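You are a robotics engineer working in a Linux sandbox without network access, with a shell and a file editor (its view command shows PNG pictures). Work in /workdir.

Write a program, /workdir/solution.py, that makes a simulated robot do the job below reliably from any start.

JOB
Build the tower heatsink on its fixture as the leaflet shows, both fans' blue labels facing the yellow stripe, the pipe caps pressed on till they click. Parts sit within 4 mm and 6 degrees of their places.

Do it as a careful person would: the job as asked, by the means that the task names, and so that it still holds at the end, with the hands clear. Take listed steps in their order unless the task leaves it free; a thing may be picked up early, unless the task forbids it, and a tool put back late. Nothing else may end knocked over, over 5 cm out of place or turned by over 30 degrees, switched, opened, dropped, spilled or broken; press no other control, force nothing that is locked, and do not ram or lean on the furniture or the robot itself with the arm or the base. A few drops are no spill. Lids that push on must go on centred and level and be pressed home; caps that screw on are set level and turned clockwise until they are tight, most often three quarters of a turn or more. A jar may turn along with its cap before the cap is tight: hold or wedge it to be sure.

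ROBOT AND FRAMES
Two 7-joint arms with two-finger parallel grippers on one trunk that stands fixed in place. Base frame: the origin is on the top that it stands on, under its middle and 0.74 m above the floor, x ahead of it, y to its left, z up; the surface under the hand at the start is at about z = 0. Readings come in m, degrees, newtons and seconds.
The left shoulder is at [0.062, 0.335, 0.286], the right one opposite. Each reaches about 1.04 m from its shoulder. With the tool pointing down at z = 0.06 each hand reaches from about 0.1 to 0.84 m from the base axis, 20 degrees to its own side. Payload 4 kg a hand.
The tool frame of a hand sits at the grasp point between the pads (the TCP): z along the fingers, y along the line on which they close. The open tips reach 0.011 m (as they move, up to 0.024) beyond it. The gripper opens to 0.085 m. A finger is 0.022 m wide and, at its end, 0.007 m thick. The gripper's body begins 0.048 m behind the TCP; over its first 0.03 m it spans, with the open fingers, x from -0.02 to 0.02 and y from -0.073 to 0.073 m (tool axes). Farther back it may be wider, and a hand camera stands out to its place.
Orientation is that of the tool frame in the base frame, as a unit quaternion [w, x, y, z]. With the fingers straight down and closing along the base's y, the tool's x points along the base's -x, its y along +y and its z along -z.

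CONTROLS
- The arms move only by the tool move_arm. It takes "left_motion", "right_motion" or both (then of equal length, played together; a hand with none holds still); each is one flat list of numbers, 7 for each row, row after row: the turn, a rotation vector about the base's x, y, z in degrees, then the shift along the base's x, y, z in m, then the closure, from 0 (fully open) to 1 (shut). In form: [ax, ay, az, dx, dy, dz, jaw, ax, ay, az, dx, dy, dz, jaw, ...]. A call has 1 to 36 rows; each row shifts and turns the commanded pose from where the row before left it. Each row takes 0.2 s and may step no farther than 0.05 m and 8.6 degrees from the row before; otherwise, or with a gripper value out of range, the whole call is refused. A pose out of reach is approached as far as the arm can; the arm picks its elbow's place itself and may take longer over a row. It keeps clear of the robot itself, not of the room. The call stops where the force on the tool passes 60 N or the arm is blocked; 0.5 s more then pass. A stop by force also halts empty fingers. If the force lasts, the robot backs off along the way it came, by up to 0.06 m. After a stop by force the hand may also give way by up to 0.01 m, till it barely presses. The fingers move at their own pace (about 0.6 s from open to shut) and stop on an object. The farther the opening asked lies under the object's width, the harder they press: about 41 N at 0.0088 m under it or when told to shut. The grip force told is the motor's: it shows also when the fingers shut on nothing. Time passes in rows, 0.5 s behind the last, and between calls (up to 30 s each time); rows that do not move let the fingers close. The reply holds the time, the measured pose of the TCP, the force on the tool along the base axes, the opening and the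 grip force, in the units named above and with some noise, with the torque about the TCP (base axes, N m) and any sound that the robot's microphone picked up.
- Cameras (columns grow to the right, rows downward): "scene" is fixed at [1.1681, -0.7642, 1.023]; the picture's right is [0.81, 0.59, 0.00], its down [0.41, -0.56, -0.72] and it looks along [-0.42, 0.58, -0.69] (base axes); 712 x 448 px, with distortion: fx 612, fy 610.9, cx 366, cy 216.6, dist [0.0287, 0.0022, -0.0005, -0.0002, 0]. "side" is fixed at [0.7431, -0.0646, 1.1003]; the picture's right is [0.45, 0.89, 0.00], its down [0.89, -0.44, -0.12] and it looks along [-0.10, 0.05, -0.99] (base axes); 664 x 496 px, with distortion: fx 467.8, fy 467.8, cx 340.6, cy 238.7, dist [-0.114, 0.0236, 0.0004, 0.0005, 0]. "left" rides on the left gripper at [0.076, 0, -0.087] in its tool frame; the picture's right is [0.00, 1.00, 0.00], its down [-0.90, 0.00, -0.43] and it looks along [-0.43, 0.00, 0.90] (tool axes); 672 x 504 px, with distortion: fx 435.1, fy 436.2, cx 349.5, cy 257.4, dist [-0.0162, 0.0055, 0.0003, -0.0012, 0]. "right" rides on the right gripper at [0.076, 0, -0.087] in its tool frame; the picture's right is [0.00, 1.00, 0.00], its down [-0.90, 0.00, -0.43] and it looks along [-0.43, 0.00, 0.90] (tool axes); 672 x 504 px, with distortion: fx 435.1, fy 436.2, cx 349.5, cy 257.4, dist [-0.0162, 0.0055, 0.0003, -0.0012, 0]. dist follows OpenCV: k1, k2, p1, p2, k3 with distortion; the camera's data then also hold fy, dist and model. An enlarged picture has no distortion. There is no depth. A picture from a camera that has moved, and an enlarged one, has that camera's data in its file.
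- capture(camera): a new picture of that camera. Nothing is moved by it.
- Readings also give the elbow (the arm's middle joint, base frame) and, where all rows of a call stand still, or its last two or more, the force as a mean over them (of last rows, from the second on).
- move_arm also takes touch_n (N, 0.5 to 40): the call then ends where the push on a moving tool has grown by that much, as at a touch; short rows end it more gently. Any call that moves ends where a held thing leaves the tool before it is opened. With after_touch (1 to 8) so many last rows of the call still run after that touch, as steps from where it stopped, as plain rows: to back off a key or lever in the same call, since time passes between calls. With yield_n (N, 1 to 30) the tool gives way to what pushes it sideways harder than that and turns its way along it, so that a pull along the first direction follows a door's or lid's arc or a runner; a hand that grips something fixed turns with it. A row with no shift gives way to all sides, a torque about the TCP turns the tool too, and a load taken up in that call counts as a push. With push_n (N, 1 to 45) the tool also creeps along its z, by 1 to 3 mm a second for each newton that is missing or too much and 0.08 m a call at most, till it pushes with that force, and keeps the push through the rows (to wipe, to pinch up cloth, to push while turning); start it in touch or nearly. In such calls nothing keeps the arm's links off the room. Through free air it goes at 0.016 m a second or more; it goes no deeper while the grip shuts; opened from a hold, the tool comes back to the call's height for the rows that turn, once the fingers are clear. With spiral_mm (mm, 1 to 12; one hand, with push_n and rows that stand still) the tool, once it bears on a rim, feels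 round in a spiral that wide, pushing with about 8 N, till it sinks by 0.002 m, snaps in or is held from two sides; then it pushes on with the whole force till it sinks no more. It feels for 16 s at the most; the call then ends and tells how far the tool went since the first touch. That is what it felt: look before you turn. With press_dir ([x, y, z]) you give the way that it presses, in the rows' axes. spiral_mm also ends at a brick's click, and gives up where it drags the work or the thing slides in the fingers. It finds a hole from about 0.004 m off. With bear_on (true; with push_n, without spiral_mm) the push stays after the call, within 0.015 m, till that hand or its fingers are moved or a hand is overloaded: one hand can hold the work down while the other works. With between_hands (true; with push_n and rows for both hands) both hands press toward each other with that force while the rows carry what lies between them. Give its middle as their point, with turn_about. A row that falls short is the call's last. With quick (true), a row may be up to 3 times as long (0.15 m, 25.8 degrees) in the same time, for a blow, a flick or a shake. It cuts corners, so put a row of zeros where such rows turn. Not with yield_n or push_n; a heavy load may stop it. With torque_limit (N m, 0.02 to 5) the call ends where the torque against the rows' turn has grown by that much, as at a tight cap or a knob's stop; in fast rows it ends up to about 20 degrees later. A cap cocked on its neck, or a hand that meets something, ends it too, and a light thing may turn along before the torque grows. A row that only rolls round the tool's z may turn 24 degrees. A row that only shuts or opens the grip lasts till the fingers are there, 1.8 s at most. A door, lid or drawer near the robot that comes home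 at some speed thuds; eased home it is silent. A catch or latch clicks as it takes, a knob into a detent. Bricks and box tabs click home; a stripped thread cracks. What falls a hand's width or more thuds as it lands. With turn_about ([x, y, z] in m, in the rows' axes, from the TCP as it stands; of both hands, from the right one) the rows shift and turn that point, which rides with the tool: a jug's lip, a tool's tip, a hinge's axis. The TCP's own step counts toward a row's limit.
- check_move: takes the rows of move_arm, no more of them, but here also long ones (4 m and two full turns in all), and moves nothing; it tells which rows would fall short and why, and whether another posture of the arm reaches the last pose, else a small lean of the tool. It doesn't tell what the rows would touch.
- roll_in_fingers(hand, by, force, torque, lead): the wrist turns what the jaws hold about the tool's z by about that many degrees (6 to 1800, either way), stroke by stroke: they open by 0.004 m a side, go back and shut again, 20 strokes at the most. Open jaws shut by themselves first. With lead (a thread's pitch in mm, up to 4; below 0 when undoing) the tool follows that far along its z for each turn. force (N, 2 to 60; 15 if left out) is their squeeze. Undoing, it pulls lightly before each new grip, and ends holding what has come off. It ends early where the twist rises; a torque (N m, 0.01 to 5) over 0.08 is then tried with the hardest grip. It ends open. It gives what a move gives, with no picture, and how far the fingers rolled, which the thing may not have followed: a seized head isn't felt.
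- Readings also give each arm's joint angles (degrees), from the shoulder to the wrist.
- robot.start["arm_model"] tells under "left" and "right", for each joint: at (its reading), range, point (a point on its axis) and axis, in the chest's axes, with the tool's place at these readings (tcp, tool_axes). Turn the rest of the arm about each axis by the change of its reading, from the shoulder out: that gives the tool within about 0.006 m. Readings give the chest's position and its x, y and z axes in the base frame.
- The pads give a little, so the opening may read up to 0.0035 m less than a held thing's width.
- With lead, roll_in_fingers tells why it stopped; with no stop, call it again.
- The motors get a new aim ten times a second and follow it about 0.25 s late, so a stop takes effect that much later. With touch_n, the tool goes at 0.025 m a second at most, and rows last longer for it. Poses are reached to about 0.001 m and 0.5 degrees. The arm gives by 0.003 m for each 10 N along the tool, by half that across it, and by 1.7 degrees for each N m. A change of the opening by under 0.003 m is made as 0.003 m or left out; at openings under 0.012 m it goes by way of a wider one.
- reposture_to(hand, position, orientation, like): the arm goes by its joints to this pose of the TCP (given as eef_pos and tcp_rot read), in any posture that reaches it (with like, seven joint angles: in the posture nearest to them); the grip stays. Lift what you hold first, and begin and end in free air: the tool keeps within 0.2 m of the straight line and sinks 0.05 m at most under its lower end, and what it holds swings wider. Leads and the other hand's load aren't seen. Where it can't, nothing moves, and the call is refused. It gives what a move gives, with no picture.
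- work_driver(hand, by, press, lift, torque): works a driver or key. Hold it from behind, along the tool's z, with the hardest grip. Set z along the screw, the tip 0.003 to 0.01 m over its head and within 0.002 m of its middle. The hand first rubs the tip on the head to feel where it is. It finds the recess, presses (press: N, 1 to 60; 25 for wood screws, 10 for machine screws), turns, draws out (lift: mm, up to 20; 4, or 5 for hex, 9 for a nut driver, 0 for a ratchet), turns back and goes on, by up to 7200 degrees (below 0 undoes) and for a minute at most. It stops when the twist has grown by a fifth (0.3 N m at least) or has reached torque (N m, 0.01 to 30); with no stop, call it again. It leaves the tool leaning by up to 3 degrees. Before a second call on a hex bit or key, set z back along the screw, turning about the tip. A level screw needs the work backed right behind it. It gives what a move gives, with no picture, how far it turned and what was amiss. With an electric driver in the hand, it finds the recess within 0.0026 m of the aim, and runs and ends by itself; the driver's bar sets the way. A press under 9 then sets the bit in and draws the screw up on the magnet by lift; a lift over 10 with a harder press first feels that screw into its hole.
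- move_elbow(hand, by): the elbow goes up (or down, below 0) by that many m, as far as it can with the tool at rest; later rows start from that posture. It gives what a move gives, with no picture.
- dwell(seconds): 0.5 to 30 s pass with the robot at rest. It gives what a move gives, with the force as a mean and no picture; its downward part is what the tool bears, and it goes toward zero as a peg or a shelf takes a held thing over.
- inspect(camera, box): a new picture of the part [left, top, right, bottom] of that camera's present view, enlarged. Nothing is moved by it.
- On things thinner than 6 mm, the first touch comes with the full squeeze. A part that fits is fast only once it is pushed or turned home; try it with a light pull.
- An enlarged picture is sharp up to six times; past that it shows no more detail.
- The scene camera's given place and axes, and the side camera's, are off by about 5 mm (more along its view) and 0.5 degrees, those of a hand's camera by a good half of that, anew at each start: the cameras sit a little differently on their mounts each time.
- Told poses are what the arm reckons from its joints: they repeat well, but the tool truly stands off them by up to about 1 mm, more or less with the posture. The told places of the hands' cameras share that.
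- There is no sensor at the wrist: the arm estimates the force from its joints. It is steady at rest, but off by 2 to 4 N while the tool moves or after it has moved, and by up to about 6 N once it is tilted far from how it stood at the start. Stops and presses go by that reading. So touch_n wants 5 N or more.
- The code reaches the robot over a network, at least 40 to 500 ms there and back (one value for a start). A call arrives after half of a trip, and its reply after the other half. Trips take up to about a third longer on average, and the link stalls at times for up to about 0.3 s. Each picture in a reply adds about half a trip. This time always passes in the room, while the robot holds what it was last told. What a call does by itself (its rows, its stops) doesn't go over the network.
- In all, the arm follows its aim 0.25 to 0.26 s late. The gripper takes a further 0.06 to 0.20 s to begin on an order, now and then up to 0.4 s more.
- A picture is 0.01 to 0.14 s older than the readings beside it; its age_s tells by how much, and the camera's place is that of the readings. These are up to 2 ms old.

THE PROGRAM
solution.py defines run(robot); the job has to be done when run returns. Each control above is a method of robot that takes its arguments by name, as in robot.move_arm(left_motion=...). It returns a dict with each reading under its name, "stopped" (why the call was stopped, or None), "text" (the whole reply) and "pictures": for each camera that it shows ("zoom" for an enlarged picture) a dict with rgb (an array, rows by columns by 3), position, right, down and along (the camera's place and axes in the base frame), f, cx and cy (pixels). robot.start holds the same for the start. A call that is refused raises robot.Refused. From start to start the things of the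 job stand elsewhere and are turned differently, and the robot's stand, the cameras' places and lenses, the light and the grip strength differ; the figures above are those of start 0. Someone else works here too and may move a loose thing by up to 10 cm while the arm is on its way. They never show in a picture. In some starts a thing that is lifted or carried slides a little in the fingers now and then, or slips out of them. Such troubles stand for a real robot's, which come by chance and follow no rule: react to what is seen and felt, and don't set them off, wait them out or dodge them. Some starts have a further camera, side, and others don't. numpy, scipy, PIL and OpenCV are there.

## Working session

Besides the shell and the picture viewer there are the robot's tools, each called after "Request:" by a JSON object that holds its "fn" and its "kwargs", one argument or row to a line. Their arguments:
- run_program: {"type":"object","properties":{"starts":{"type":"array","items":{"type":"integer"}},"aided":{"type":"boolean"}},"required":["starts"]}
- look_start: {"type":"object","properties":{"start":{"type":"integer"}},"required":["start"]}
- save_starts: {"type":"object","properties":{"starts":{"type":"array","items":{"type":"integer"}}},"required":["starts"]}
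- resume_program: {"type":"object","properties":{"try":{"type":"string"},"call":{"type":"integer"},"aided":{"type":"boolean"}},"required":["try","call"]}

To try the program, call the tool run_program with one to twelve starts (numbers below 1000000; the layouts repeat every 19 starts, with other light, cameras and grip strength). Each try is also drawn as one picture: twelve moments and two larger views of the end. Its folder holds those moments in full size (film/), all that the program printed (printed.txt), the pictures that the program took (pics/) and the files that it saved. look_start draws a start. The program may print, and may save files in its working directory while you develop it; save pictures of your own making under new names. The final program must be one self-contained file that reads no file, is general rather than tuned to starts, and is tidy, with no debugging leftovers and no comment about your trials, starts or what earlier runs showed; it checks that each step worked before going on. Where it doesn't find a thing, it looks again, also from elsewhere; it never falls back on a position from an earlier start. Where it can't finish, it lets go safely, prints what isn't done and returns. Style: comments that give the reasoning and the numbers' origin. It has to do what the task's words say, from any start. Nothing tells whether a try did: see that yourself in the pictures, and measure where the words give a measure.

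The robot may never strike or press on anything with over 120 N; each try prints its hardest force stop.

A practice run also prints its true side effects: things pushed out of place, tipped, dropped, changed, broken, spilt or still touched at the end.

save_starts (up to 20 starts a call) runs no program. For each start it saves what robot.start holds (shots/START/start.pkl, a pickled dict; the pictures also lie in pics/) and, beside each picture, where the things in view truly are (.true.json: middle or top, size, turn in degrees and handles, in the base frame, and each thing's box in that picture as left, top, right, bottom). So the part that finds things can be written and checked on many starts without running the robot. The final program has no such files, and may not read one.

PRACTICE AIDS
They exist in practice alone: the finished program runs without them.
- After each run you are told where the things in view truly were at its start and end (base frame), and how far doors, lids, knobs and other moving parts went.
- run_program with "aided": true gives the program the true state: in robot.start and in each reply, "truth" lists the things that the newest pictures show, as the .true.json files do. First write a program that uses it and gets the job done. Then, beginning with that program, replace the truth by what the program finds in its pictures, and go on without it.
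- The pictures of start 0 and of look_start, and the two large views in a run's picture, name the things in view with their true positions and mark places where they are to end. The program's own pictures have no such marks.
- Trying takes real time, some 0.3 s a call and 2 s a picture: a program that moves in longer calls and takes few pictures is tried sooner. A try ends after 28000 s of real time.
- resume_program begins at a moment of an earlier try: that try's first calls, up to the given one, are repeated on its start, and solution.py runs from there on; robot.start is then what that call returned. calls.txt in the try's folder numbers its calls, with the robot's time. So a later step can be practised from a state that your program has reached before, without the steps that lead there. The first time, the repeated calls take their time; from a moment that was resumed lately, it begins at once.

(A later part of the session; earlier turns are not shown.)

```bash
cd /workdir && cat dev/p4_parts.py
```

```text
# ------------------------------------------------------------------ the parts
# A part's frame has its origin in the middle of its top, y along its row of holes and z up; a
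# fan's x points out of its label.  The sizes (mm) were measured on the parts.

HOLES = (33, 11, -11, -33)
MAT = 0.006             # the top of the two mats that the parts are laid out on
RAILS = 0.014           # the top of the two rails that hold the thin bracket off its mat


def holes(radius=4.4):
    return [ring([0, y, 0], radius) for y in HOLES]


def pipe_tip(eye):
    return [ring([0, 0, 0], 1.05, 16)] + (flanks(eye, (-7, 4), (-0.5, 1.5), 0.8) or [arc(eye, -7, 4, -1, 32)])


def standing_pipe(eye):
    """Its foot is left out, being sunk in the rack or the base."""
    return joined(pipe_tip(eye) + flanks(eye, (-90, 4), (-8, 4), 5))


def whole_pipe(eye):
    return joined(pipe_tip(eye) + flanks(eye, (-149, 4), (-8, 4), 5) + [arc(eye, -151, 3.9, 1, 40)])


def pipe_side(eye):
    """A lying pipe, as far as it looks copper: its rim mirrors the ground."""
    tip = joined(flanks(eye, (-7, 3.7), (-0.3, 1.4), 0.8) + [arc(eye, 0.2, 1, 1, 12)])[:2]
    return joined([tip, *flanks(eye, (-149, 3.7), (-8, 3.7), 5), arc(eye, -152, 3.5, 1, 40)])


def quarters(radius):
    return list(zip(*(np.split(v, 4) for v in ring([0, 0, 0], radius, 40))))


CAP_TOP = quarters(6.55)                        # its side mirrors the ground
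CAP_FROM_AFAR = fixed_outline(quarters(6.9))    # glare spreads the top by about a third of a pixel


def whole_cap(eye):
    return joined(CAP_TOP + [arc(eye, -21, 7.7, 1, 32)])


def cap_side(eye):
    """A lying cap.  Its closed end is chamfered, and the other one shows the bore."""
    top = ring([0, 0, 0], 6.55, 40) if eye[2] > 0.03 else arc(eye, 0, 6.55, 1, 40)
    bore = [ring([0, 0, -21], 4.3, 24), arc(eye, -21, 7.7, -1, 40)] if eye[2] < -0.05 else []
    rims = [top, arc(eye, -2, 7.8, 1, 40), arc(eye, -21, 7.7, 1, 40)]
    return joined(flanks(eye, (-20, 7.8), (-2, 7.8), 1.5) + rims + bore)


def on_face(side, y, z, radius, count):
    """A circle on one of a fan's two faces."""
    return [v[:, [2, 0, 1]] for v in ring([y, z, side * 12.5], radius, count)]


FAN_TOP = ([segment([s * 12.5, -33, 0], [s * 12.5, 33, 0]) for s in (-1, 1)]
           + [segment([-11, s * 39.8, -4.3], [11, s * 39.8, -4.3], 1.5) for s in (-1, 1)])


def fan_outline(eye):
    if abs(eye[0]) < 0.03:
        return joined(FAN_TOP)
    side = np.sign(eye[0])
    return joined(FAN_TOP + [segment([side * 12.5, s * 40, -8], [side * 12.5, s * 40, -68]) for s in (-1, 1)]
                  + [on_face(side, 0, -40, 15, 32)] + [on_face(side, s * 34.6, -5.4, 2.2, 8) for s in (-1, 1)])


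def is_blue(colour):
    r, g, b = np.moveaxis(colour, -1, 0)
    return (b > 1.6 * r) & (b > 1.25 * g)


def shows_label(view, fan):
    """Whether the face on the fan's +x side is the one with the label.  That is blue all over,
    while the hub on the other face has only a blue ring."""
    spots = np.concatenate([on_face(1, 0, -40, radius, 12)[0] for radius in (2, 4, 6, 8, 10)])
    return is_blue(view.colour(view.project(apply(fan, spots)))).mean() > 0.8


def blades(*bearings):
    """The near edges of a lying fan's seven blades, with y toward its top.  They lie 4.7 mm under its face."""
    edge = [turn(Z * bearing) @ [radius, 0, -4.7] for bearing, radius in zip(bearings, (17, 25, 33))]
    return fixed_outline([segment(R @ a, R @ b, 1.5) for R in turn(np.outer(range(7), Z) * 360 / 7)
                          for a, b in zip(edge, edge[1:])])


def top_side(views, fan):
    """A lying fan's pose with y toward its top.  Its frame is square, but the blades tell the sides apart."""
    upright = pose([0, 0.04, -0.0125], np.array([Z, X, Y]).T)
    label_up = np.mean([shows_label(view, fan @ upright) for view in views]) >= 0.5
    spins = np.array([fan @ flat_pose([0, 0, 0], spin) for spin in range(0, 360, 90)])
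    return ranked(views, blades(19.6, 9.2, -4.8) if label_up else blades(150, 159.4, 173), spins)[0]


def copper(colours):
    """0 to 1: how much redder than blue a colour is.  All else on the bench is grey, green or blue."""
    r, g, b = np.moveaxis(colours, -1, 0)
    return np.clip(4 * np.minimum(r - b, 2 * (r - 0.8 * g)) / (r + b + 20), 0, 1)


class Grip:
    """A way to hold a part.  width: the part between the pads; spare: further opening to get round
    it; depth: fingertips below its frame; offset: fingertips from its middle toward the hand's own
    end; across: and to one side; short: how much sooner they may touch the ground (all mm); lean: of
    the hand toward that end (degrees).
    A grip with `then` only serves to set the part down so that it can be taken better.  For that the
    hand leans outward by the first angle, with its camera turned from the top by the second."""

    def __init__(self, width, spare, depth, offset=0, lean=0, across=0, short=None, then=None):
        self.width, self.opening, self.depth = width * MM, (width + spare) * MM, depth * MM
        self.tips = np.array([offset, across, -depth]) * MM
        self.short = (short or max(1.5, 0.3 * depth)) * MM
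        self.lean, self.then = lean, then

    def tool(self, yaw):
        """The tool's pose in the part's frame."""
        R = attitude(yaw, self.lean)
        return pose(turn(Z * yaw) @ self.tips - R[:, 2] * tip_reach(self.width), R)


def shifting(width, spare, depth, *offsets, short=None):
    """Upright grips that move a part, as it is, to where there is more room."""
    return [Grip(width, spare, depth, offset, short=short, then=(0, 0)) for offset in offsets]


class Kind:
    """A sort of part, standing upright.
    half: half its size in x and y; height: from its foot to its top (mm);
    seat: its top above the fixture's top once it is built in (the lowest one of its sort; mm);
    sure: the least support and weakest line at which a fit counts as this part;
    rim, bores: its edges; the pipes hide the bores once it is built in;
    outline, in_hand: outlines to use instead while it stands loose and while it is held;
    shade: a test of its top's colour, given the greys of the picture, of the ground round it and of its holes;
    stray: how far it may be from where a picture from high above puts it, as `slack` in Fit."""

    def __init__(self, name, half, height, seat, grips, sure, rim=(), bores=(), outline=None, in_hand=None,
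                 shade=None, stray=(7, 7, 12, 8, 12, 4)):
        self.name, self.grips, self.sure, self.shade, self.stray = name, grips, sure, shade, np.array(stray)
        self.outline = outline or fixed_outline([*rim, *bores])
        self.held_outline = in_hand or self.outline
        self.rim_outline = fixed_outline(rim) if rim else outline
        self.half, self.height, self.seat = np.array(half) * MM, height * MM, seat * MM
        self.round = half[0] == half[1] < 10
        self.standing, self.upright, self.fallen = self, np.eye(4), []

    def after_a_fall(self, half, height, grips, sure, upright=np.eye(4), outline=None, **more):
        """The same part resting on another side, with a frame of its own that has z up.  `upright` is
        the standing part's frame in that one, needed where it is built in without being set down."""
        state = Kind(self.name, half, height, 0, grips, sure, outline=outline and laid(outline, upright), **more)
        state.standing, state.upright = self, upright
        self.fallen.append(state)
        return state

    def looks_right(self, view, T):
        spots = np.array([[x, y, 0] for x in (-0.6, 0.6) for y in (-0.55, 0, 0.55)]) * [*self.half, 0]
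        spots[:, 0] = np.clip(spots[:, 0], -0.01, 0.01)
        around = view.colour_at(T, ring([0, 0, 0], 1.35 * self.half[1] / MM)[0]).mean(1)
        top = np.median(view.colour_at(T, spots), 0)
        inside = view.colour_at(T, np.outer(HOLES, Y) * MM).mean()
        return self.shade is None or self.shade(top, view.grey, np.percentile(around, 60), inside)

    def matches(self, fit, share=1.0):
        return fit.support >= share * self.sure[0] and fit.weakest >= share * self.sure[1]


# The pipes stand up to 128 mm above a part's seat, but the palm is only 71 mm behind the fingertips.
# So the low parts are held near one end with the hand leaning outward, which lets it take them all
# the way down.  The depths keep the pads' lower corners off what lies beneath.  Further grips are
# for when a neighbour is in a finger's way, or the bracket has left its rails.
UPRIGHT = (6, 6, 12, 0, 0, 0)
BASE = Kind("base block", (19, 42), 24, 24, [Grip(38, 16, 15), Grip(38, 8, 10, 22), Grip(38, 8, 10, -22)], (0.7, 0.3),
            sides(19, 42), holes(4.1), shade=lambda top, grey, *_: top[0] > 1.1 * top[2] or top.min() > 1.2 * grey)
PIPE = Kind("heat pipe", (4, 4), 152, 156, [Grip(8, 20, 36)], (0.6, 0.3),
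            outline=standing_pipe, in_hand=whole_pipe, stray=UPRIGHT)
BRACKET = Kind("spring bracket", (19, 64), 3, 27,
               [Grip(38, 14, 3, 44, 38), *shifting(38, 14, 3.5, 0, 30, -30, short=2)], (0.6, 0.2),
               sides(19, 64, corner=10) + [ring([0, y, 11], 4.7) for y in (-58, 58)], holes())
CRADLE = Kind("fan cradle", (52, 52), 27, 54, [Grip(44, 10, 2.5, 21, 35), *shifting(44, 10, 12, 0, 20, -20)], (0.62, 0.0),
              sides(22, 52)[:2] + sides(22, 52, corner=3)[2:]
              + [segment([s * 52, -44, 3], [s * 52, 44, 3], 4) for s in (-1, 1)], holes(),
              shade=lambda top, grey, *_: top.mean() < 1.15 * grey and not is_blue(top))
FIN = Kind("fin pack", (22, 52), 14, 68, [Grip(44, 10, 7.5, 36, 22), *shifting(44, 8, 10, 0, 38, -38, 53, -53)],
           (0.7, 0.3), sides(22, 52), holes(4.3),
           shade=lambda top, grey, *_: top.mean() > 0.95 * grey and not is_blue(top))
FAN = Kind("fan", (12.5, 40), 80, 124, [Grip(80, 5, 25)], (0.55, 0.0), FAN_TOP, outline=fan_outline,
           shade=lambda top, grey, *_: top.mean() < 1.4 * grey and not is_blue(top))
COVER = Kind("top cover", (52, 52), 18, 136, [Grip(36, 16, 6), *shifting(36, 10, 6, 0, 30, -30)], (0.7, 0.3),
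             sides(18, 50, corner=8), holes(), shade=lambda top, *_: is_blue(top))
CAP = Kind("pipe cap", (8, 8), 21, 159, [Grip(15.6, 14, 14), *shifting(15.6, 10, 10, 7, -7)], (0.8, 0.6),
           CAP_TOP, in_hand=whole_cap, shade=lambda top, grey, around, _: top.mean() > 1.08 * around, stray=UPRIGHT)

# A lying pipe, cap or fan is taken with the hand leaning toward its top end.  Once the part is turned
# upright, the hand then points a little downward, clear of the bench and with its camera on top.
LYING_PIPE = PIPE.after_a_fall(
    (4, 76), 4, [Grip(8, 16, 2.6, -16, -15, short=3), *shifting(8, 16, 5, 0, 45, -45, -62, short=3)], (0.54, 0.5),
    pose(Y * 0.076, turn(X * -90)), pipe_side, rim=sides(3.7, 74)[:2], stray=(6, 18, 12, 9, 0, 3))
LYING_CAP = CAP.after_a_fall(
    (7.8, 10.5), 7.8, [Grip(15.6, 12, 2.5, -3.5, -20, short=2), *shifting(15.6, 12, 5, 0, short=3)], (0.7, 0.4),
    pose(Y * 0.0105, turn(X * -90)), cap_side, rim=sides(7.8, 10.5), shade=CAP.shade, stray=(6, 6, 10, 4, 0, 10))
LYING_FAN = FAN.after_a_fall(
    (40, 40), 25, [Grip(80, 5, 16, -15, -20, then=(70, 0)), *shifting(80, 5, 12, 0)], (0.6, 0.2),
    rim=sides(40, 40, corner=6) + [ring([0, 0, 0], 15, 32)],
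    bores=[ring([x, y, 0], 2.2, 8) for x in (-34.6, 34.6) for y in (-34.6, 34.6)], stray=(7, 7, 10, 10, 10, 4))

# The others are stood on the bench leaning past their balance, and tip onto the right side when let
# go: by 50 degrees from an edge, and by 55 + 62 degrees from upside down.  The cover is too wide for
# the fingers and is then pinched by one of its lips, which are 3 mm thick and 6 mm high.
TIP, FLIP = (50, 90), (62, 180)
FIN.after_a_fall((7, 52), 44, [Grip(14, 14, 14, offset, then=TIP) for offset in (0, 25)], (0.65, 0.4),
                 rim=sides(7, 51.6), shade=lambda top, *_: top.max() < 1.25 * top.min(), stray=(7, 7, 6, 1, 1, 4))
BASE.after_a_fall((12, 42), 38, [Grip(24, 14, 10, then=TIP)], (0.82, 0.6), rim=sides(12, 41.5), shade=BASE.shade)
BASE.after_a_fall((19, 42), 24, [Grip(38, 12, 8, 22, 55, then=FLIP)], (0.8, 0.5), rim=sides(19, 42),
                  shade=lambda top, grey, _, inside: min(top.mean(), inside) > max(grey, 0.8 * top.mean()))
BRACKET.after_a_fall((19, 64), 14, [Grip(38, 14, 2, 44, 55, then=FLIP)], (0.7, 0.3),
                     rim=sides(19, 64, corner=10), bores=holes())
COVER.after_a_fall((52, 52), 12, [Grip(3, 14, -8, 30, 55, across, then=FLIP) for across in (-50, 50)], (0.7, 0.3),
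                   rim=sides(52, 52, corner=7)[2:] + sides(50.5, 46, 6)[:2], bores=holes(), shade=CRADLE.shade)
CAP.after_a_fall((8, 8), 21, [Grip(15.6, 14, 9, then=(60, 0))], (0.8, 0.6),
                 rim=quarters(7.6) + quarters(4.3), stray=UPRIGHT)

HALF_TURN = flat_pose([0, 0, 0], 180)
SOFT = (3.0, 2.0, 1.7)      # reaches for the soft edges of a lying pipe's colour


# ------------------------------------------------------------------ finding parts

def pipe_candidates(view, ground):
    """Places where a copper streak rises from that height as a standing pipe would."""
    points, _, seen = view.plan(ground, 2 * MM)
    redness = ndimage.gaussian_filter(copper(view.rgb), 1.5)
    score = np.zeros(seen.shape)
    heights = np.arange(0.036, 0.152, 0.008)
    for z in heights:
        pixels = view.project(points + z * Z)
        score += ndimage.map_coordinates(redness, [pixels[..., 1], pixels[..., 0]], order=1) / len(heights)
    peaks = np.argwhere((score == ndimage.maximum_filter(score, 15)) & (score > 0.5))
    return [pose(points[cell] + PIPE.height * Z) for cell in sorted(map(tuple, peaks), key=lambda c: -score[c])]


def fit_near(kind, view, guess, span, outline=None):
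    """Fits a part within `span` mm of the guess, at about its height and slant."""
    outline, frame = outline or kind.outline, pose(guess[:3, 3])
    if kind.round:          # their edges are small and close together, so the search has to be fine
        near = ranked([view], outline, variations(guess, frame, x=(span, 0.4), y=(span, 0.4)), 0.3 * MM)[0]
        return Fit([view], outline, near, [3, 3, 0, 0, 0, 0], reaches=(0.7, 0.5))
    if kind is LYING_PIPE:
        return Fit([view.only_copper()], kind.rim_outline, guess, [2, 0, 0, 0, 0, 2], guess, SOFT)
    near = ranked([view], outline, variations(guess, frame, x=(span, 1), y=(span, 1), rz=(span / 2, 1)))[0]
    return Fit([view], outline, near, [3, 3, 1.5, 0.3, 0.3, 3])


def lying_pipe_candidates(view, ground):
    """Poses along which the picture is copper, with the share of the length that is."""
    view, axis = view.only_copper(), segment([0, -82, 0], [0, 82, 0])[0]
    guesses = scan(view, LYING_PIPE.rim_outline, ground + LYING_PIPE.height, np.arange(0, 180, 1.5), 0.15)[:30]
    guesses = [slid for T in guesses for slid in variations(T, T, y=(60, 4))]     # its flanks do not fix it lengthwise
    shares = [np.average(view.colour_at(T, axis)[:, 0] > 25, weights=0.2 - np.abs(axis[:, 1])) for T in guesses]
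    return [(share, T) for share, T in zip(shares, guesses) if share > 0.55]


def find(kind, view, ground, allowed):
    """Parts of this kind that rest at that height, in a picture from high above: how well each fits, and
    its pose.  A level one that is in full sight gets over 0.62, one that is askew still about 0.4."""
    if kind is LYING_PIPE:
        found, apart = sorted(lying_pipe_candidates(view, ground), key=lambda pair: -pair[0]), 0.075
        found = [(share, T) for share, T in found if allowed(T)]
    else:
        outline = CAP_FROM_AFAR if kind is CAP else kind.outline
        if kind is PIPE:
            guesses = pipe_candidates(view, ground)
        else:
            yaws = [0] if kind.round else np.arange(0, 180, 3)
            guesses = scan(view, kind.rim_outline if kind is LYING_CAP else outline, ground + kind.height, yaws, 0.25)
        guesses = [T for T in guesses[:150] if kind.looks_right(view, T) and allowed(T)]
        fits = [fit_near(kind, view, T, 4, outline) for T in guesses[:12]]
        fits.sort(key=lambda fit: -fit.support - 0.3 * fit.weakest)
        for fit in fits[:4]: log("survey", kind.name, kind.half / MM, six(fit.pose), quality(fit))  # dev
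        found, apart = [(fit.support, fit.pose) for fit in fits if fit.support > 0.38], 1.8 * kind.half[0]
    kept = []
    for support, T in found:
        if all(np.linalg.norm(T[:2, 3] - other[:2, 3]) > apart for _, other in kept):
            kept.append((support, T))
    return kept


def fit_askew(kind, views, guess):
    """Fits a part that has come to rest near the guess, maybe at another height or on a slant.
    It takes pictures from several sides, for one alone tells little of either."""
    reaches = (1.2, 0.7, 0.5) if kind.half[0] < 0.01 else (3.0, 2.0, 1.0, 0.5)
    if kind is LYING_PIPE:
        views, reaches = [view.only_copper() for view in views], SOFT
    starts = [home_in(views, kind.outline, guess, kind.stray)]
    if kind in (LYING_PIPE, LYING_CAP):         # either end may be the top
        starts.append(home_in(views, kind.outline, starts[0] @ HALF_TURN, kind.stray * [0.3, 0.7, 0.3, 0.3, 0, 0.3]))
    fits = [Fit(views, kind.outline, T, np.minimum(kind.stray, 5), T, reaches) for T in starts]
    for fit in fits:        # the arm's reckoning errs differently in each posture, so each picture judges by itself
        alone = [Fit([view], kind.outline, fit.pose, [0.7, 0.7, 0, 0, 0, 0], reaches=reaches[-2:]) for view in views]
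        fit.support, fit.weakest = np.mean([(one.support, one.weakest) for one in alone], 0)
    return max(fits, key=lambda fit: fit.support)


def way_out(views, pipe):
    """The shift that draws a lying pipe out from under the rim of the cradle or the cover, if it lies there."""
    axis = np.arange(-0.07, 0.071, 0.005)[:, None] * Y
    bare = np.median([view.only_copper().colour_at(pipe, axis)[:, 0] for view in views], 0) > 25
    hidden = 0.005 * (bare.argmax() - bare[::-1].argmax())
    return pipe[:3, 1] * (hidden + 0.025 * np.sign(hidden)) * (abs(hidden) > 0.007)
```

```bash
cd /workdir && cat dev/p5_hand.py; cat /tmp/ed.py; cat dev/inject.py; cat /tmp/top.py; cat dev/cases.py | cut -c1-300; cat /tmp/mkcase.py; cat /tmp/calls.py
```

```text
# ------------------------------------------------------------------ moving a hand

CROSSING = 0.195        # the tallest things, the tower's pipes, end at 0.174 m; all crosses above this


class Trouble(Exception):
    """Something did not work; the text tells what."""


class Setback(Trouble):
    """A trouble after which the step can be begun again."""


class Load:
    """A part in the fingers.  held: its pose in the tool's frame; origin: where it was taken from;
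    hang: how far it can reach below the TCP."""

    def __init__(self, kind, grip, held, origin):
        self.kind, self.grip, self.held, self.origin = kind, grip, held, origin
        self.hang = max(np.linalg.norm(apply(held, [0, 0, -kind.height])), 0.03)


class Hand:
    def __init__(self, robot, name):
        self.robot, self.name = robot, name
        self.side = 1 if name == "left" else -1
        self.inward = 180 - 90 * self.side          # the yaw with the camera toward the bench's middle
        self.middle = 180 - 25 * self.side          # the wrist's mid-range when reaching to the fixture
        self.mount = np.eye(4)
        self.opening = OPEN
        self.load = None
        self.clicks = 0
        self.reply = robot.start
        self.aim = self.pose                        # where the rows sent so far should have put the tool

    def reading(self, name):
        return np.array(self.reply[f"{self.name}_{name}"], float)

    @property
    def pose(self):
        return pose(self.reading("eef_pos"), Rotation.from_quat(np.roll(self.reading("tcp_rot"), -1)).as_matrix())

    @property
    def width(self):
        return float(self.reading("gripper_width"))

    def offset(self, target):
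        """Distance (m) and angle (degrees) from the measured pose to a target."""
        gap = inverse(self.pose) @ target
        return np.linalg.norm(gap[:3, 3]), np.linalg.norm(turn_vector(gap[:3, :3]))

    def _rows(self, start, end, step):
        first, last = to_angles(start[:3, :3], self.middle), to_angles(end[:3, :3], self.middle)
        shift, swing = end[:3, 3] - start[:3, 3], last - first
        count = max(np.linalg.norm(shift) / (step or 0.028), (np.linalg.norm(swing[:2]) + abs(swing[2])) / 5)
        shares = np.linspace(0, 1, max(1, int(np.ceil(count))) + 1)
        if step is None:        # eased at both ends; the fastest row is 1.5 times the mean one
            shares = shares ** 2 * (3 - 2 * shares)
        turns = [from_angles(first + swing * share) for share in shares]
        return [[*turn_vector(turns[k + 1] @ turns[k].T), *shift * (shares[k + 1] - shares[k])]
                for k in range(len(shares) - 1)]

    def move(self, *targets, opening=None, step=None, rest=1, **options):
        """Goes straight through the targets, in even rows of `step` if that is given.
        Tells whether it got through without a stop."""
        if opening is not None:
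            self.opening = min(opening, OPEN)
        distance, angle = self.offset(self.aim)
        if distance > 2 * MM or angle > 1:
            self.aim = self.pose
        rows = []
        for target in targets:
            rows += self._rows(self.aim, target, step)
            self.aim = target
        rows += [[0] * 6] * rest
        for first in range(0, len(rows), 36):
            motion = [float(v) for row in rows[first:first + 36] for v in (*row, 1 - self.opening / OPEN)]
            self.reply = self.robot.move_arm(**{f"{self.name}_motion": motion}, **options)
            log_move(self, options)  # dev
            sounds = self.reply["text"].partition("heard:")[2].partition("\n")[0]
            self.clicks += "snap" in sounds or "click" in sounds
            if self.reply["stopped"]:
                self.aim = self.pose
                break
        if self.load and (self.width < self.load.grip.width - 4 * MM or "left the tool" in str(self.reply["stopped"])):
            name, self.load = self.load.kind.name, None
            raise Setback(f"the {name} slipped out of the fingers")
        return not self.reply["stopped"]

    def go(self, *targets, **options):
        """A move through free air, which has to arrive."""
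        through = self.move(*targets, **options)
        if through and self.offset(targets[-1])[0] > 0.005:       # as after a press, which leaves the aim too low
            through = self.move(targets[-1], rest=3)
        distance, angle = self.offset(targets[-1])
        if not through or distance > 0.01 or angle > 5:
            raise Setback(f"the {self.name} arm was held up ({self.reply['stopped'] or 'out of reach'})")

    def nudge(self, shift, **options):
        """Adds a shift to whatever was asked last, also under load."""
        self.aim = self.pose
        return self.move(shifted(self.aim, shift), **options)

    def settle(self, target):
        """Goes to the target and makes up what a long move has left over.  The joints stick and slip
        by about 0.6 mm, so nothing finer is asked for, and only part of the gap is sent at a time."""
        self.go(target, rest=2)
        for _ in range(3):
            gap = target[:3, 3] - self.pose[:3, 3]
            if np.abs(gap[:2]).max() < 0.7 * MM and abs(gap[2]) < 1.2 * MM:
                break
            self.aim = shifted(target, -0.6 * gap)
            self.go(target)

    def travel(self, target, wary=False, **options):
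        """Up, across above everything, and down to the target; if wary, feeling its way down."""
        shoulder = self.reading("joint angles")[:3]
        if not self.load and (abs(shoulder[0]) > 90 or shoulder[1] < -15 or abs(shoulder[2]) > 100):
            self.park()         # passing close to the shoulder has wound the arm up toward its stops
        level = CROSSING + (self.load.hang if self.load else 0.03)
        wary = wary and target[2, 3] < level
        here, over = self.pose, shifted(target, Z * max(0, level - target[2, 3]))
        way = [shifted(here, Z * max(0, level - here[2, 3])), over]
        self.go(*way, *[target] * (not wary), rest=2, **options)
        if wary and self.feel(target, 5 * MM, 10, rest=2):
            raise Setback(f"the {self.name} hand met something on its way down")

    def reach(self, target, opening=OPEN):
        """Takes the empty hand to a pose, feeling its way once it is low; tells whether it got there."""
        try:
            distance, angle = self.offset(target)
            if distance > 0.11 or angle > 20 or target[2, 3] > CROSSING:
                self.travel(target, wary=True, opening=opening)
            else:
                self.feel(target, 5 * MM, 10, rest=2, opening=opening)
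            distance, angle = self.offset(target)
            if distance < 0.01 and angle < 5 and not self.reply["stopped"]:
                return True
        except Setback as setback:
            print("Setback:", setback)
        self.withdraw(0, 0.04, step=0.01, rest=3)
        return False

    def feel(self, target, step, force=7, rest=0, **options):
        """Goes to the target in rows of `step` until it feels a touch; tells whether it felt one."""
        return not self.move(target, step=step, rest=rest, touch_n=force, **options)

    def lower(self, depth, step, force=7):
        return self.feel(shifted(self.aim, -Z * depth), step, force)

    def rise(self, height, **options):
        self.go(shifted(self.pose, Z * height), **options)

    def withdraw(self, level, least=0.0, **options):
        """Takes the empty hand up to that level, or as near to it as the arm reaches."""
        self.move(shifted(self.pose, Z * max(least, level - self.pose[2, 3])), **options)

    def set_opening(self, opening):
        self.move(opening=opening, rest=4)

    def let_go(self):
        opening, self.load = self.load.grip.opening, None
        self.set_opening(opening)

    def park(self):
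        """Aside and out of the other arm's way, elbow up and wrist in the middle of its range."""
        self.withdraw(0.35)
        self.reply = self.robot.reposture_to(
            hand=self.name, position=[0.45, 0.34 * self.side, 0.35], like=[0, 20, 0, 95, 0, 65, 0],
            orientation=[float(v) for v in np.roll(Rotation.from_matrix(attitude(180)).as_quat(), 1)])
        self.aim = self.pose

    def look(self, point=None, radius=0.0):
        """A picture of this hand's camera; with a point, enlarged to `radius` round it."""
        picture = None
        if point is not None:
            lens = self.robot.start["pictures"][self.name]
            local = apply(inverse(self.pose @ CAMERA @ self.mount), point)
            size = np.array(lens["rgb"].shape[1::-1])
            half = size / size[1] * radius * lens["f"] / local[2]
            if np.all(2 * half < size):
                centre = np.clip(local[:2] / local[2] * lens["f"] + [lens["cx"], lens["cy"]], half, size - half)
                box = [int(v) for v in (*(centre - half), *(centre + half))]
                picture = self.robot.inspect(camera=self.name, box=box)["pictures"]["zoom"]
        if picture is None:
            picture = self.robot.capture(camera=self.name)["pictures"][self.name]
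        log_picture(self, picture)  # dev
        return View(picture, self.pose[:3, 3], self.mount, self.width)

    def look_from(self, point, rotation, distance, radius=1.0, aside=0.0):
        """A picture from that far in that attitude, or from as near to there as the hand gets."""
        self.reach(facing(point + aside, rotation, distance))
        return self.look(point, radius)
def sub(f,a,b):
    s=open(f).read(); assert s.count(a)==1,(f,a,s.count(a)); open(f,'w').write(s.replace(a,b))
def between(f,a,b,new):
    s=open(f).read(); i=s.index(a); j=s.index(b,i); open(f,'w').write(s[:i]+new+s[j:])
J='/workdir/dev/p6_job.py'; H='/workdir/dev/p5_hand.py'; P='/workdir/dev/p4_parts.py'; G='/workdir/dev/p1_geometry.py'; W='/workdir/dev/p2_vision.py'

def drop(hand, target, share):
    load, kind = hand.load, hand.load.kind
    level = CROSSING + load.hang
    here = hand.pose
    a, b = shifted(here, Z * max(0, level - here[2, 3])), shifted(target, Z * max(0, level - target[2, 3]))
    up, rows = hand._rows(here, a, None), hand._rows(a, b, None) + hand._rows(b, target, None)
    k = len(up) + int(share * len(rows))
    rows = (up + rows + [[0] * 6] * 4)[:k + 4]
    jaw = 1 - min(OPEN, load.grip.width + 0.012) / OPEN
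    motion = [[float(v) for v in (*row, 1.0 if i < k else jaw)] for i, row in enumerate(rows)]
    for part in ([motion] if len(motion) <= 36 else [motion[:-20], motion[-20:]]):
        hand.reply = hand.robot.move_arm(**{f"{hand.name}_motion": sum(part, [])})
    hand.load = None; hand.aim = hand.pose
    log("DROP", kind.name, round(share, 2), "from", six(load.origin)[:3], "at", six(hand.pose)[:3], hand.reply["text"].partition("heard:")[2][:20])
    raise Setback("dropped on purpose")

_run = run
def run(robot):
    key = np.array(robot.start["pictures"]["left"]["position"])
    if any(np.abs(key - k).max() < 3e-4 for k in NATURAL): return _run(robot)
    job = Job(robot); job.prepare()
    rng = np.random.default_rng(int(abs(key[0]) * 1e4) + SEED)
    plan = {k: rng.uniform(*PLAN[k]) for k in PLAN}
    if CHOOSE: plan = {k: plan[k] for k in rng.choice(list(plan), CHOOSE, replace=False)}
    put, travel = Job.put, Hand.travel
    def put2(self, hand, place):
        if self.done in plan:
            share = plan.pop(self.done)
            def travel2(h, target, **kw):
                Hand.travel = travel
                drop(h, shifted(target, [rng.uniform(*AHEAD) * (h.load.kind is PIPE), 0, 0]), share)
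            Hand.travel = travel2
        put(self, hand, place)
    Job.put = put2
    for kind, *place in STEPS[:LAST]:
        log("----", kind.name, place, job.active.reply["time"], job)
        try:
            job.build(kind, np.array(place) * MM)
        except Trouble as t:
            log("FAILED", t); print("FAILED", job.done, t); break
        job.done += 1
    job.clear_away(job.active); job.active.park()

def fans(robot):
    t = robot.capture(camera="scene").get("truth"); t = t["things"] if isinstance(t, dict) else t
    return [(x["name"], x.get("centre"), x.get("yaw"), x.get("tilt")) for x in t if x["name"].startswith("fan") and "cradle" not in x["name"]]

def get(job, lost):
    for _ in range(8):
        try:
            return job.pick(FAN, lost)
        except Setback as s:
            log("TROUBLE", s, six(job.active.pose)); hand = job.active
            lost = (hand.load.origin if hand.load else hand.pose)[:3, 3]
            job.clear_away(hand); job.known[FAN] = []
    raise Trouble("gave up")

def run(robot):
    job = restored(robot)
    lost = None
    for yaw, tip, spot in TOPPLE:
        for _ in range(3):
            try:
                hand = get(job, lost)
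                hand.rise(0.15)
                break
            except Setback as s:
                log("TROUBLE", s); lost = job.active.pose[:3, 3]; job.clear_away(job.active)
        print("holding", round(hand.reply["time"]), fans(robot))
        part = pose([*spot, 0.085], turn(Z * yaw) @ turn(Y * tip))
        log("DROP topple", yaw, tip)
        try:
            hand.travel(part @ inverse(hand.load.held), wary=True); hand.let_go(); hand.nudge(-0.04 * hand.pose[:3, 2])
        except Setback as s:
            log("TROUBLE", s); hand.load = None
        lost = hand.pose[:3, 3]; job.clear_away(hand)
        print("toppled", yaw, tip, fans(robot))
    job.build(FAN, np.array(STEPS[job.done][1:]) * MM)
    job.clear_away(job.active); job.active.park()
    print("end", fans(robot))

CASES = [{'time': 834.9, 'mounts': {'left': [[0.9999836347207672, -0.0007109837059201647, -0.005676688542908384, 0.0006684452528807065], [0.00070721177923288, 0.999999527855393, -0.0006664386622253974, -0.0010818490780935726], [0.005677159689720341, 0.0006624131347660175, 0.9999836653999387, -0.0050
def restored(robot):
    job = Job(robot)
    c = min(CASES, key=lambda c: abs(c["time"] - robot.start["time"]))
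    for h in (job.left, job.right):
        h.mount = np.array(c["mounts"][h.name]); job.tower[h] = np.array(c["tower"][h.name])
    if any(n not in robot.start.get("pictures", {}) for n in ("left", "right")):
        robot.start["pictures"] = {n: robot.capture(camera=n)["pictures"][n] for n in ("left", "right")}
    job.done = c["done"]
    job.active = min((job.left, job.right), key=lambda h: -np.linalg.norm(h.pose[:3, 3] - [0.45, 0.34 * h.side, 0.35]))
    return job
import pickle,sys
C=[]
for a in sys.argv[1:]:
    run,call=a.split(':'); d=f'/workdir/runs/{run}/'
    t=[float(l.split()[1]) for l in open(d+'calls.txt') if l.split() and l.split()[0]==call][0]
    S=pickle.load(open(d+'state.pkl','rb')); k=max(i for i,s in enumerate(S) if s['time']<=t+0.01)
    C.append(dict(S[k],time=t,done=k)); print(a,t,'step',k)
open('/workdir/dev/cases.py','w').write('\nCASES = '+repr(C)+'''
def restored(robot):
    job = Job(robot)
    c = min(CASES, key=lambda c: abs(c["time"] - robot.start["time"]))
    for h in (job.left, job.right):
        h.mount = np.array(c["mounts"][h.name]); job.tower[h] = np.array(c["tower"][h.name])
    if any(n not in robot.start.get("pictures", {}) for n in ("left", "right")):
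        robot.start["pictures"] = {n: robot.capture(camera=n)["pictures"][n] for n in ("left", "right")}
    job.done = c["done"]
    job.active = min((job.left, job.right), key=lambda h: -np.linalg.norm(h.pose[:3, 3] - [0.45, 0.34 * h.side, 0.35]))
    return job
''')
import pickle,sys
for a in sys.argv[1:]:
    run,k=a.split(':'); d=f'/workdir/runs/{run}/'
    t=pickle.load(open(d+'state.pkl','rb'))[int(k)]['time']
    print(f"{run}:"+[l.split()[0] for l in open(d+'calls.txt') if l.split() and l.split()[0].isdigit() and abs(float(l.split()[1])-t)<0.06][-1])
```

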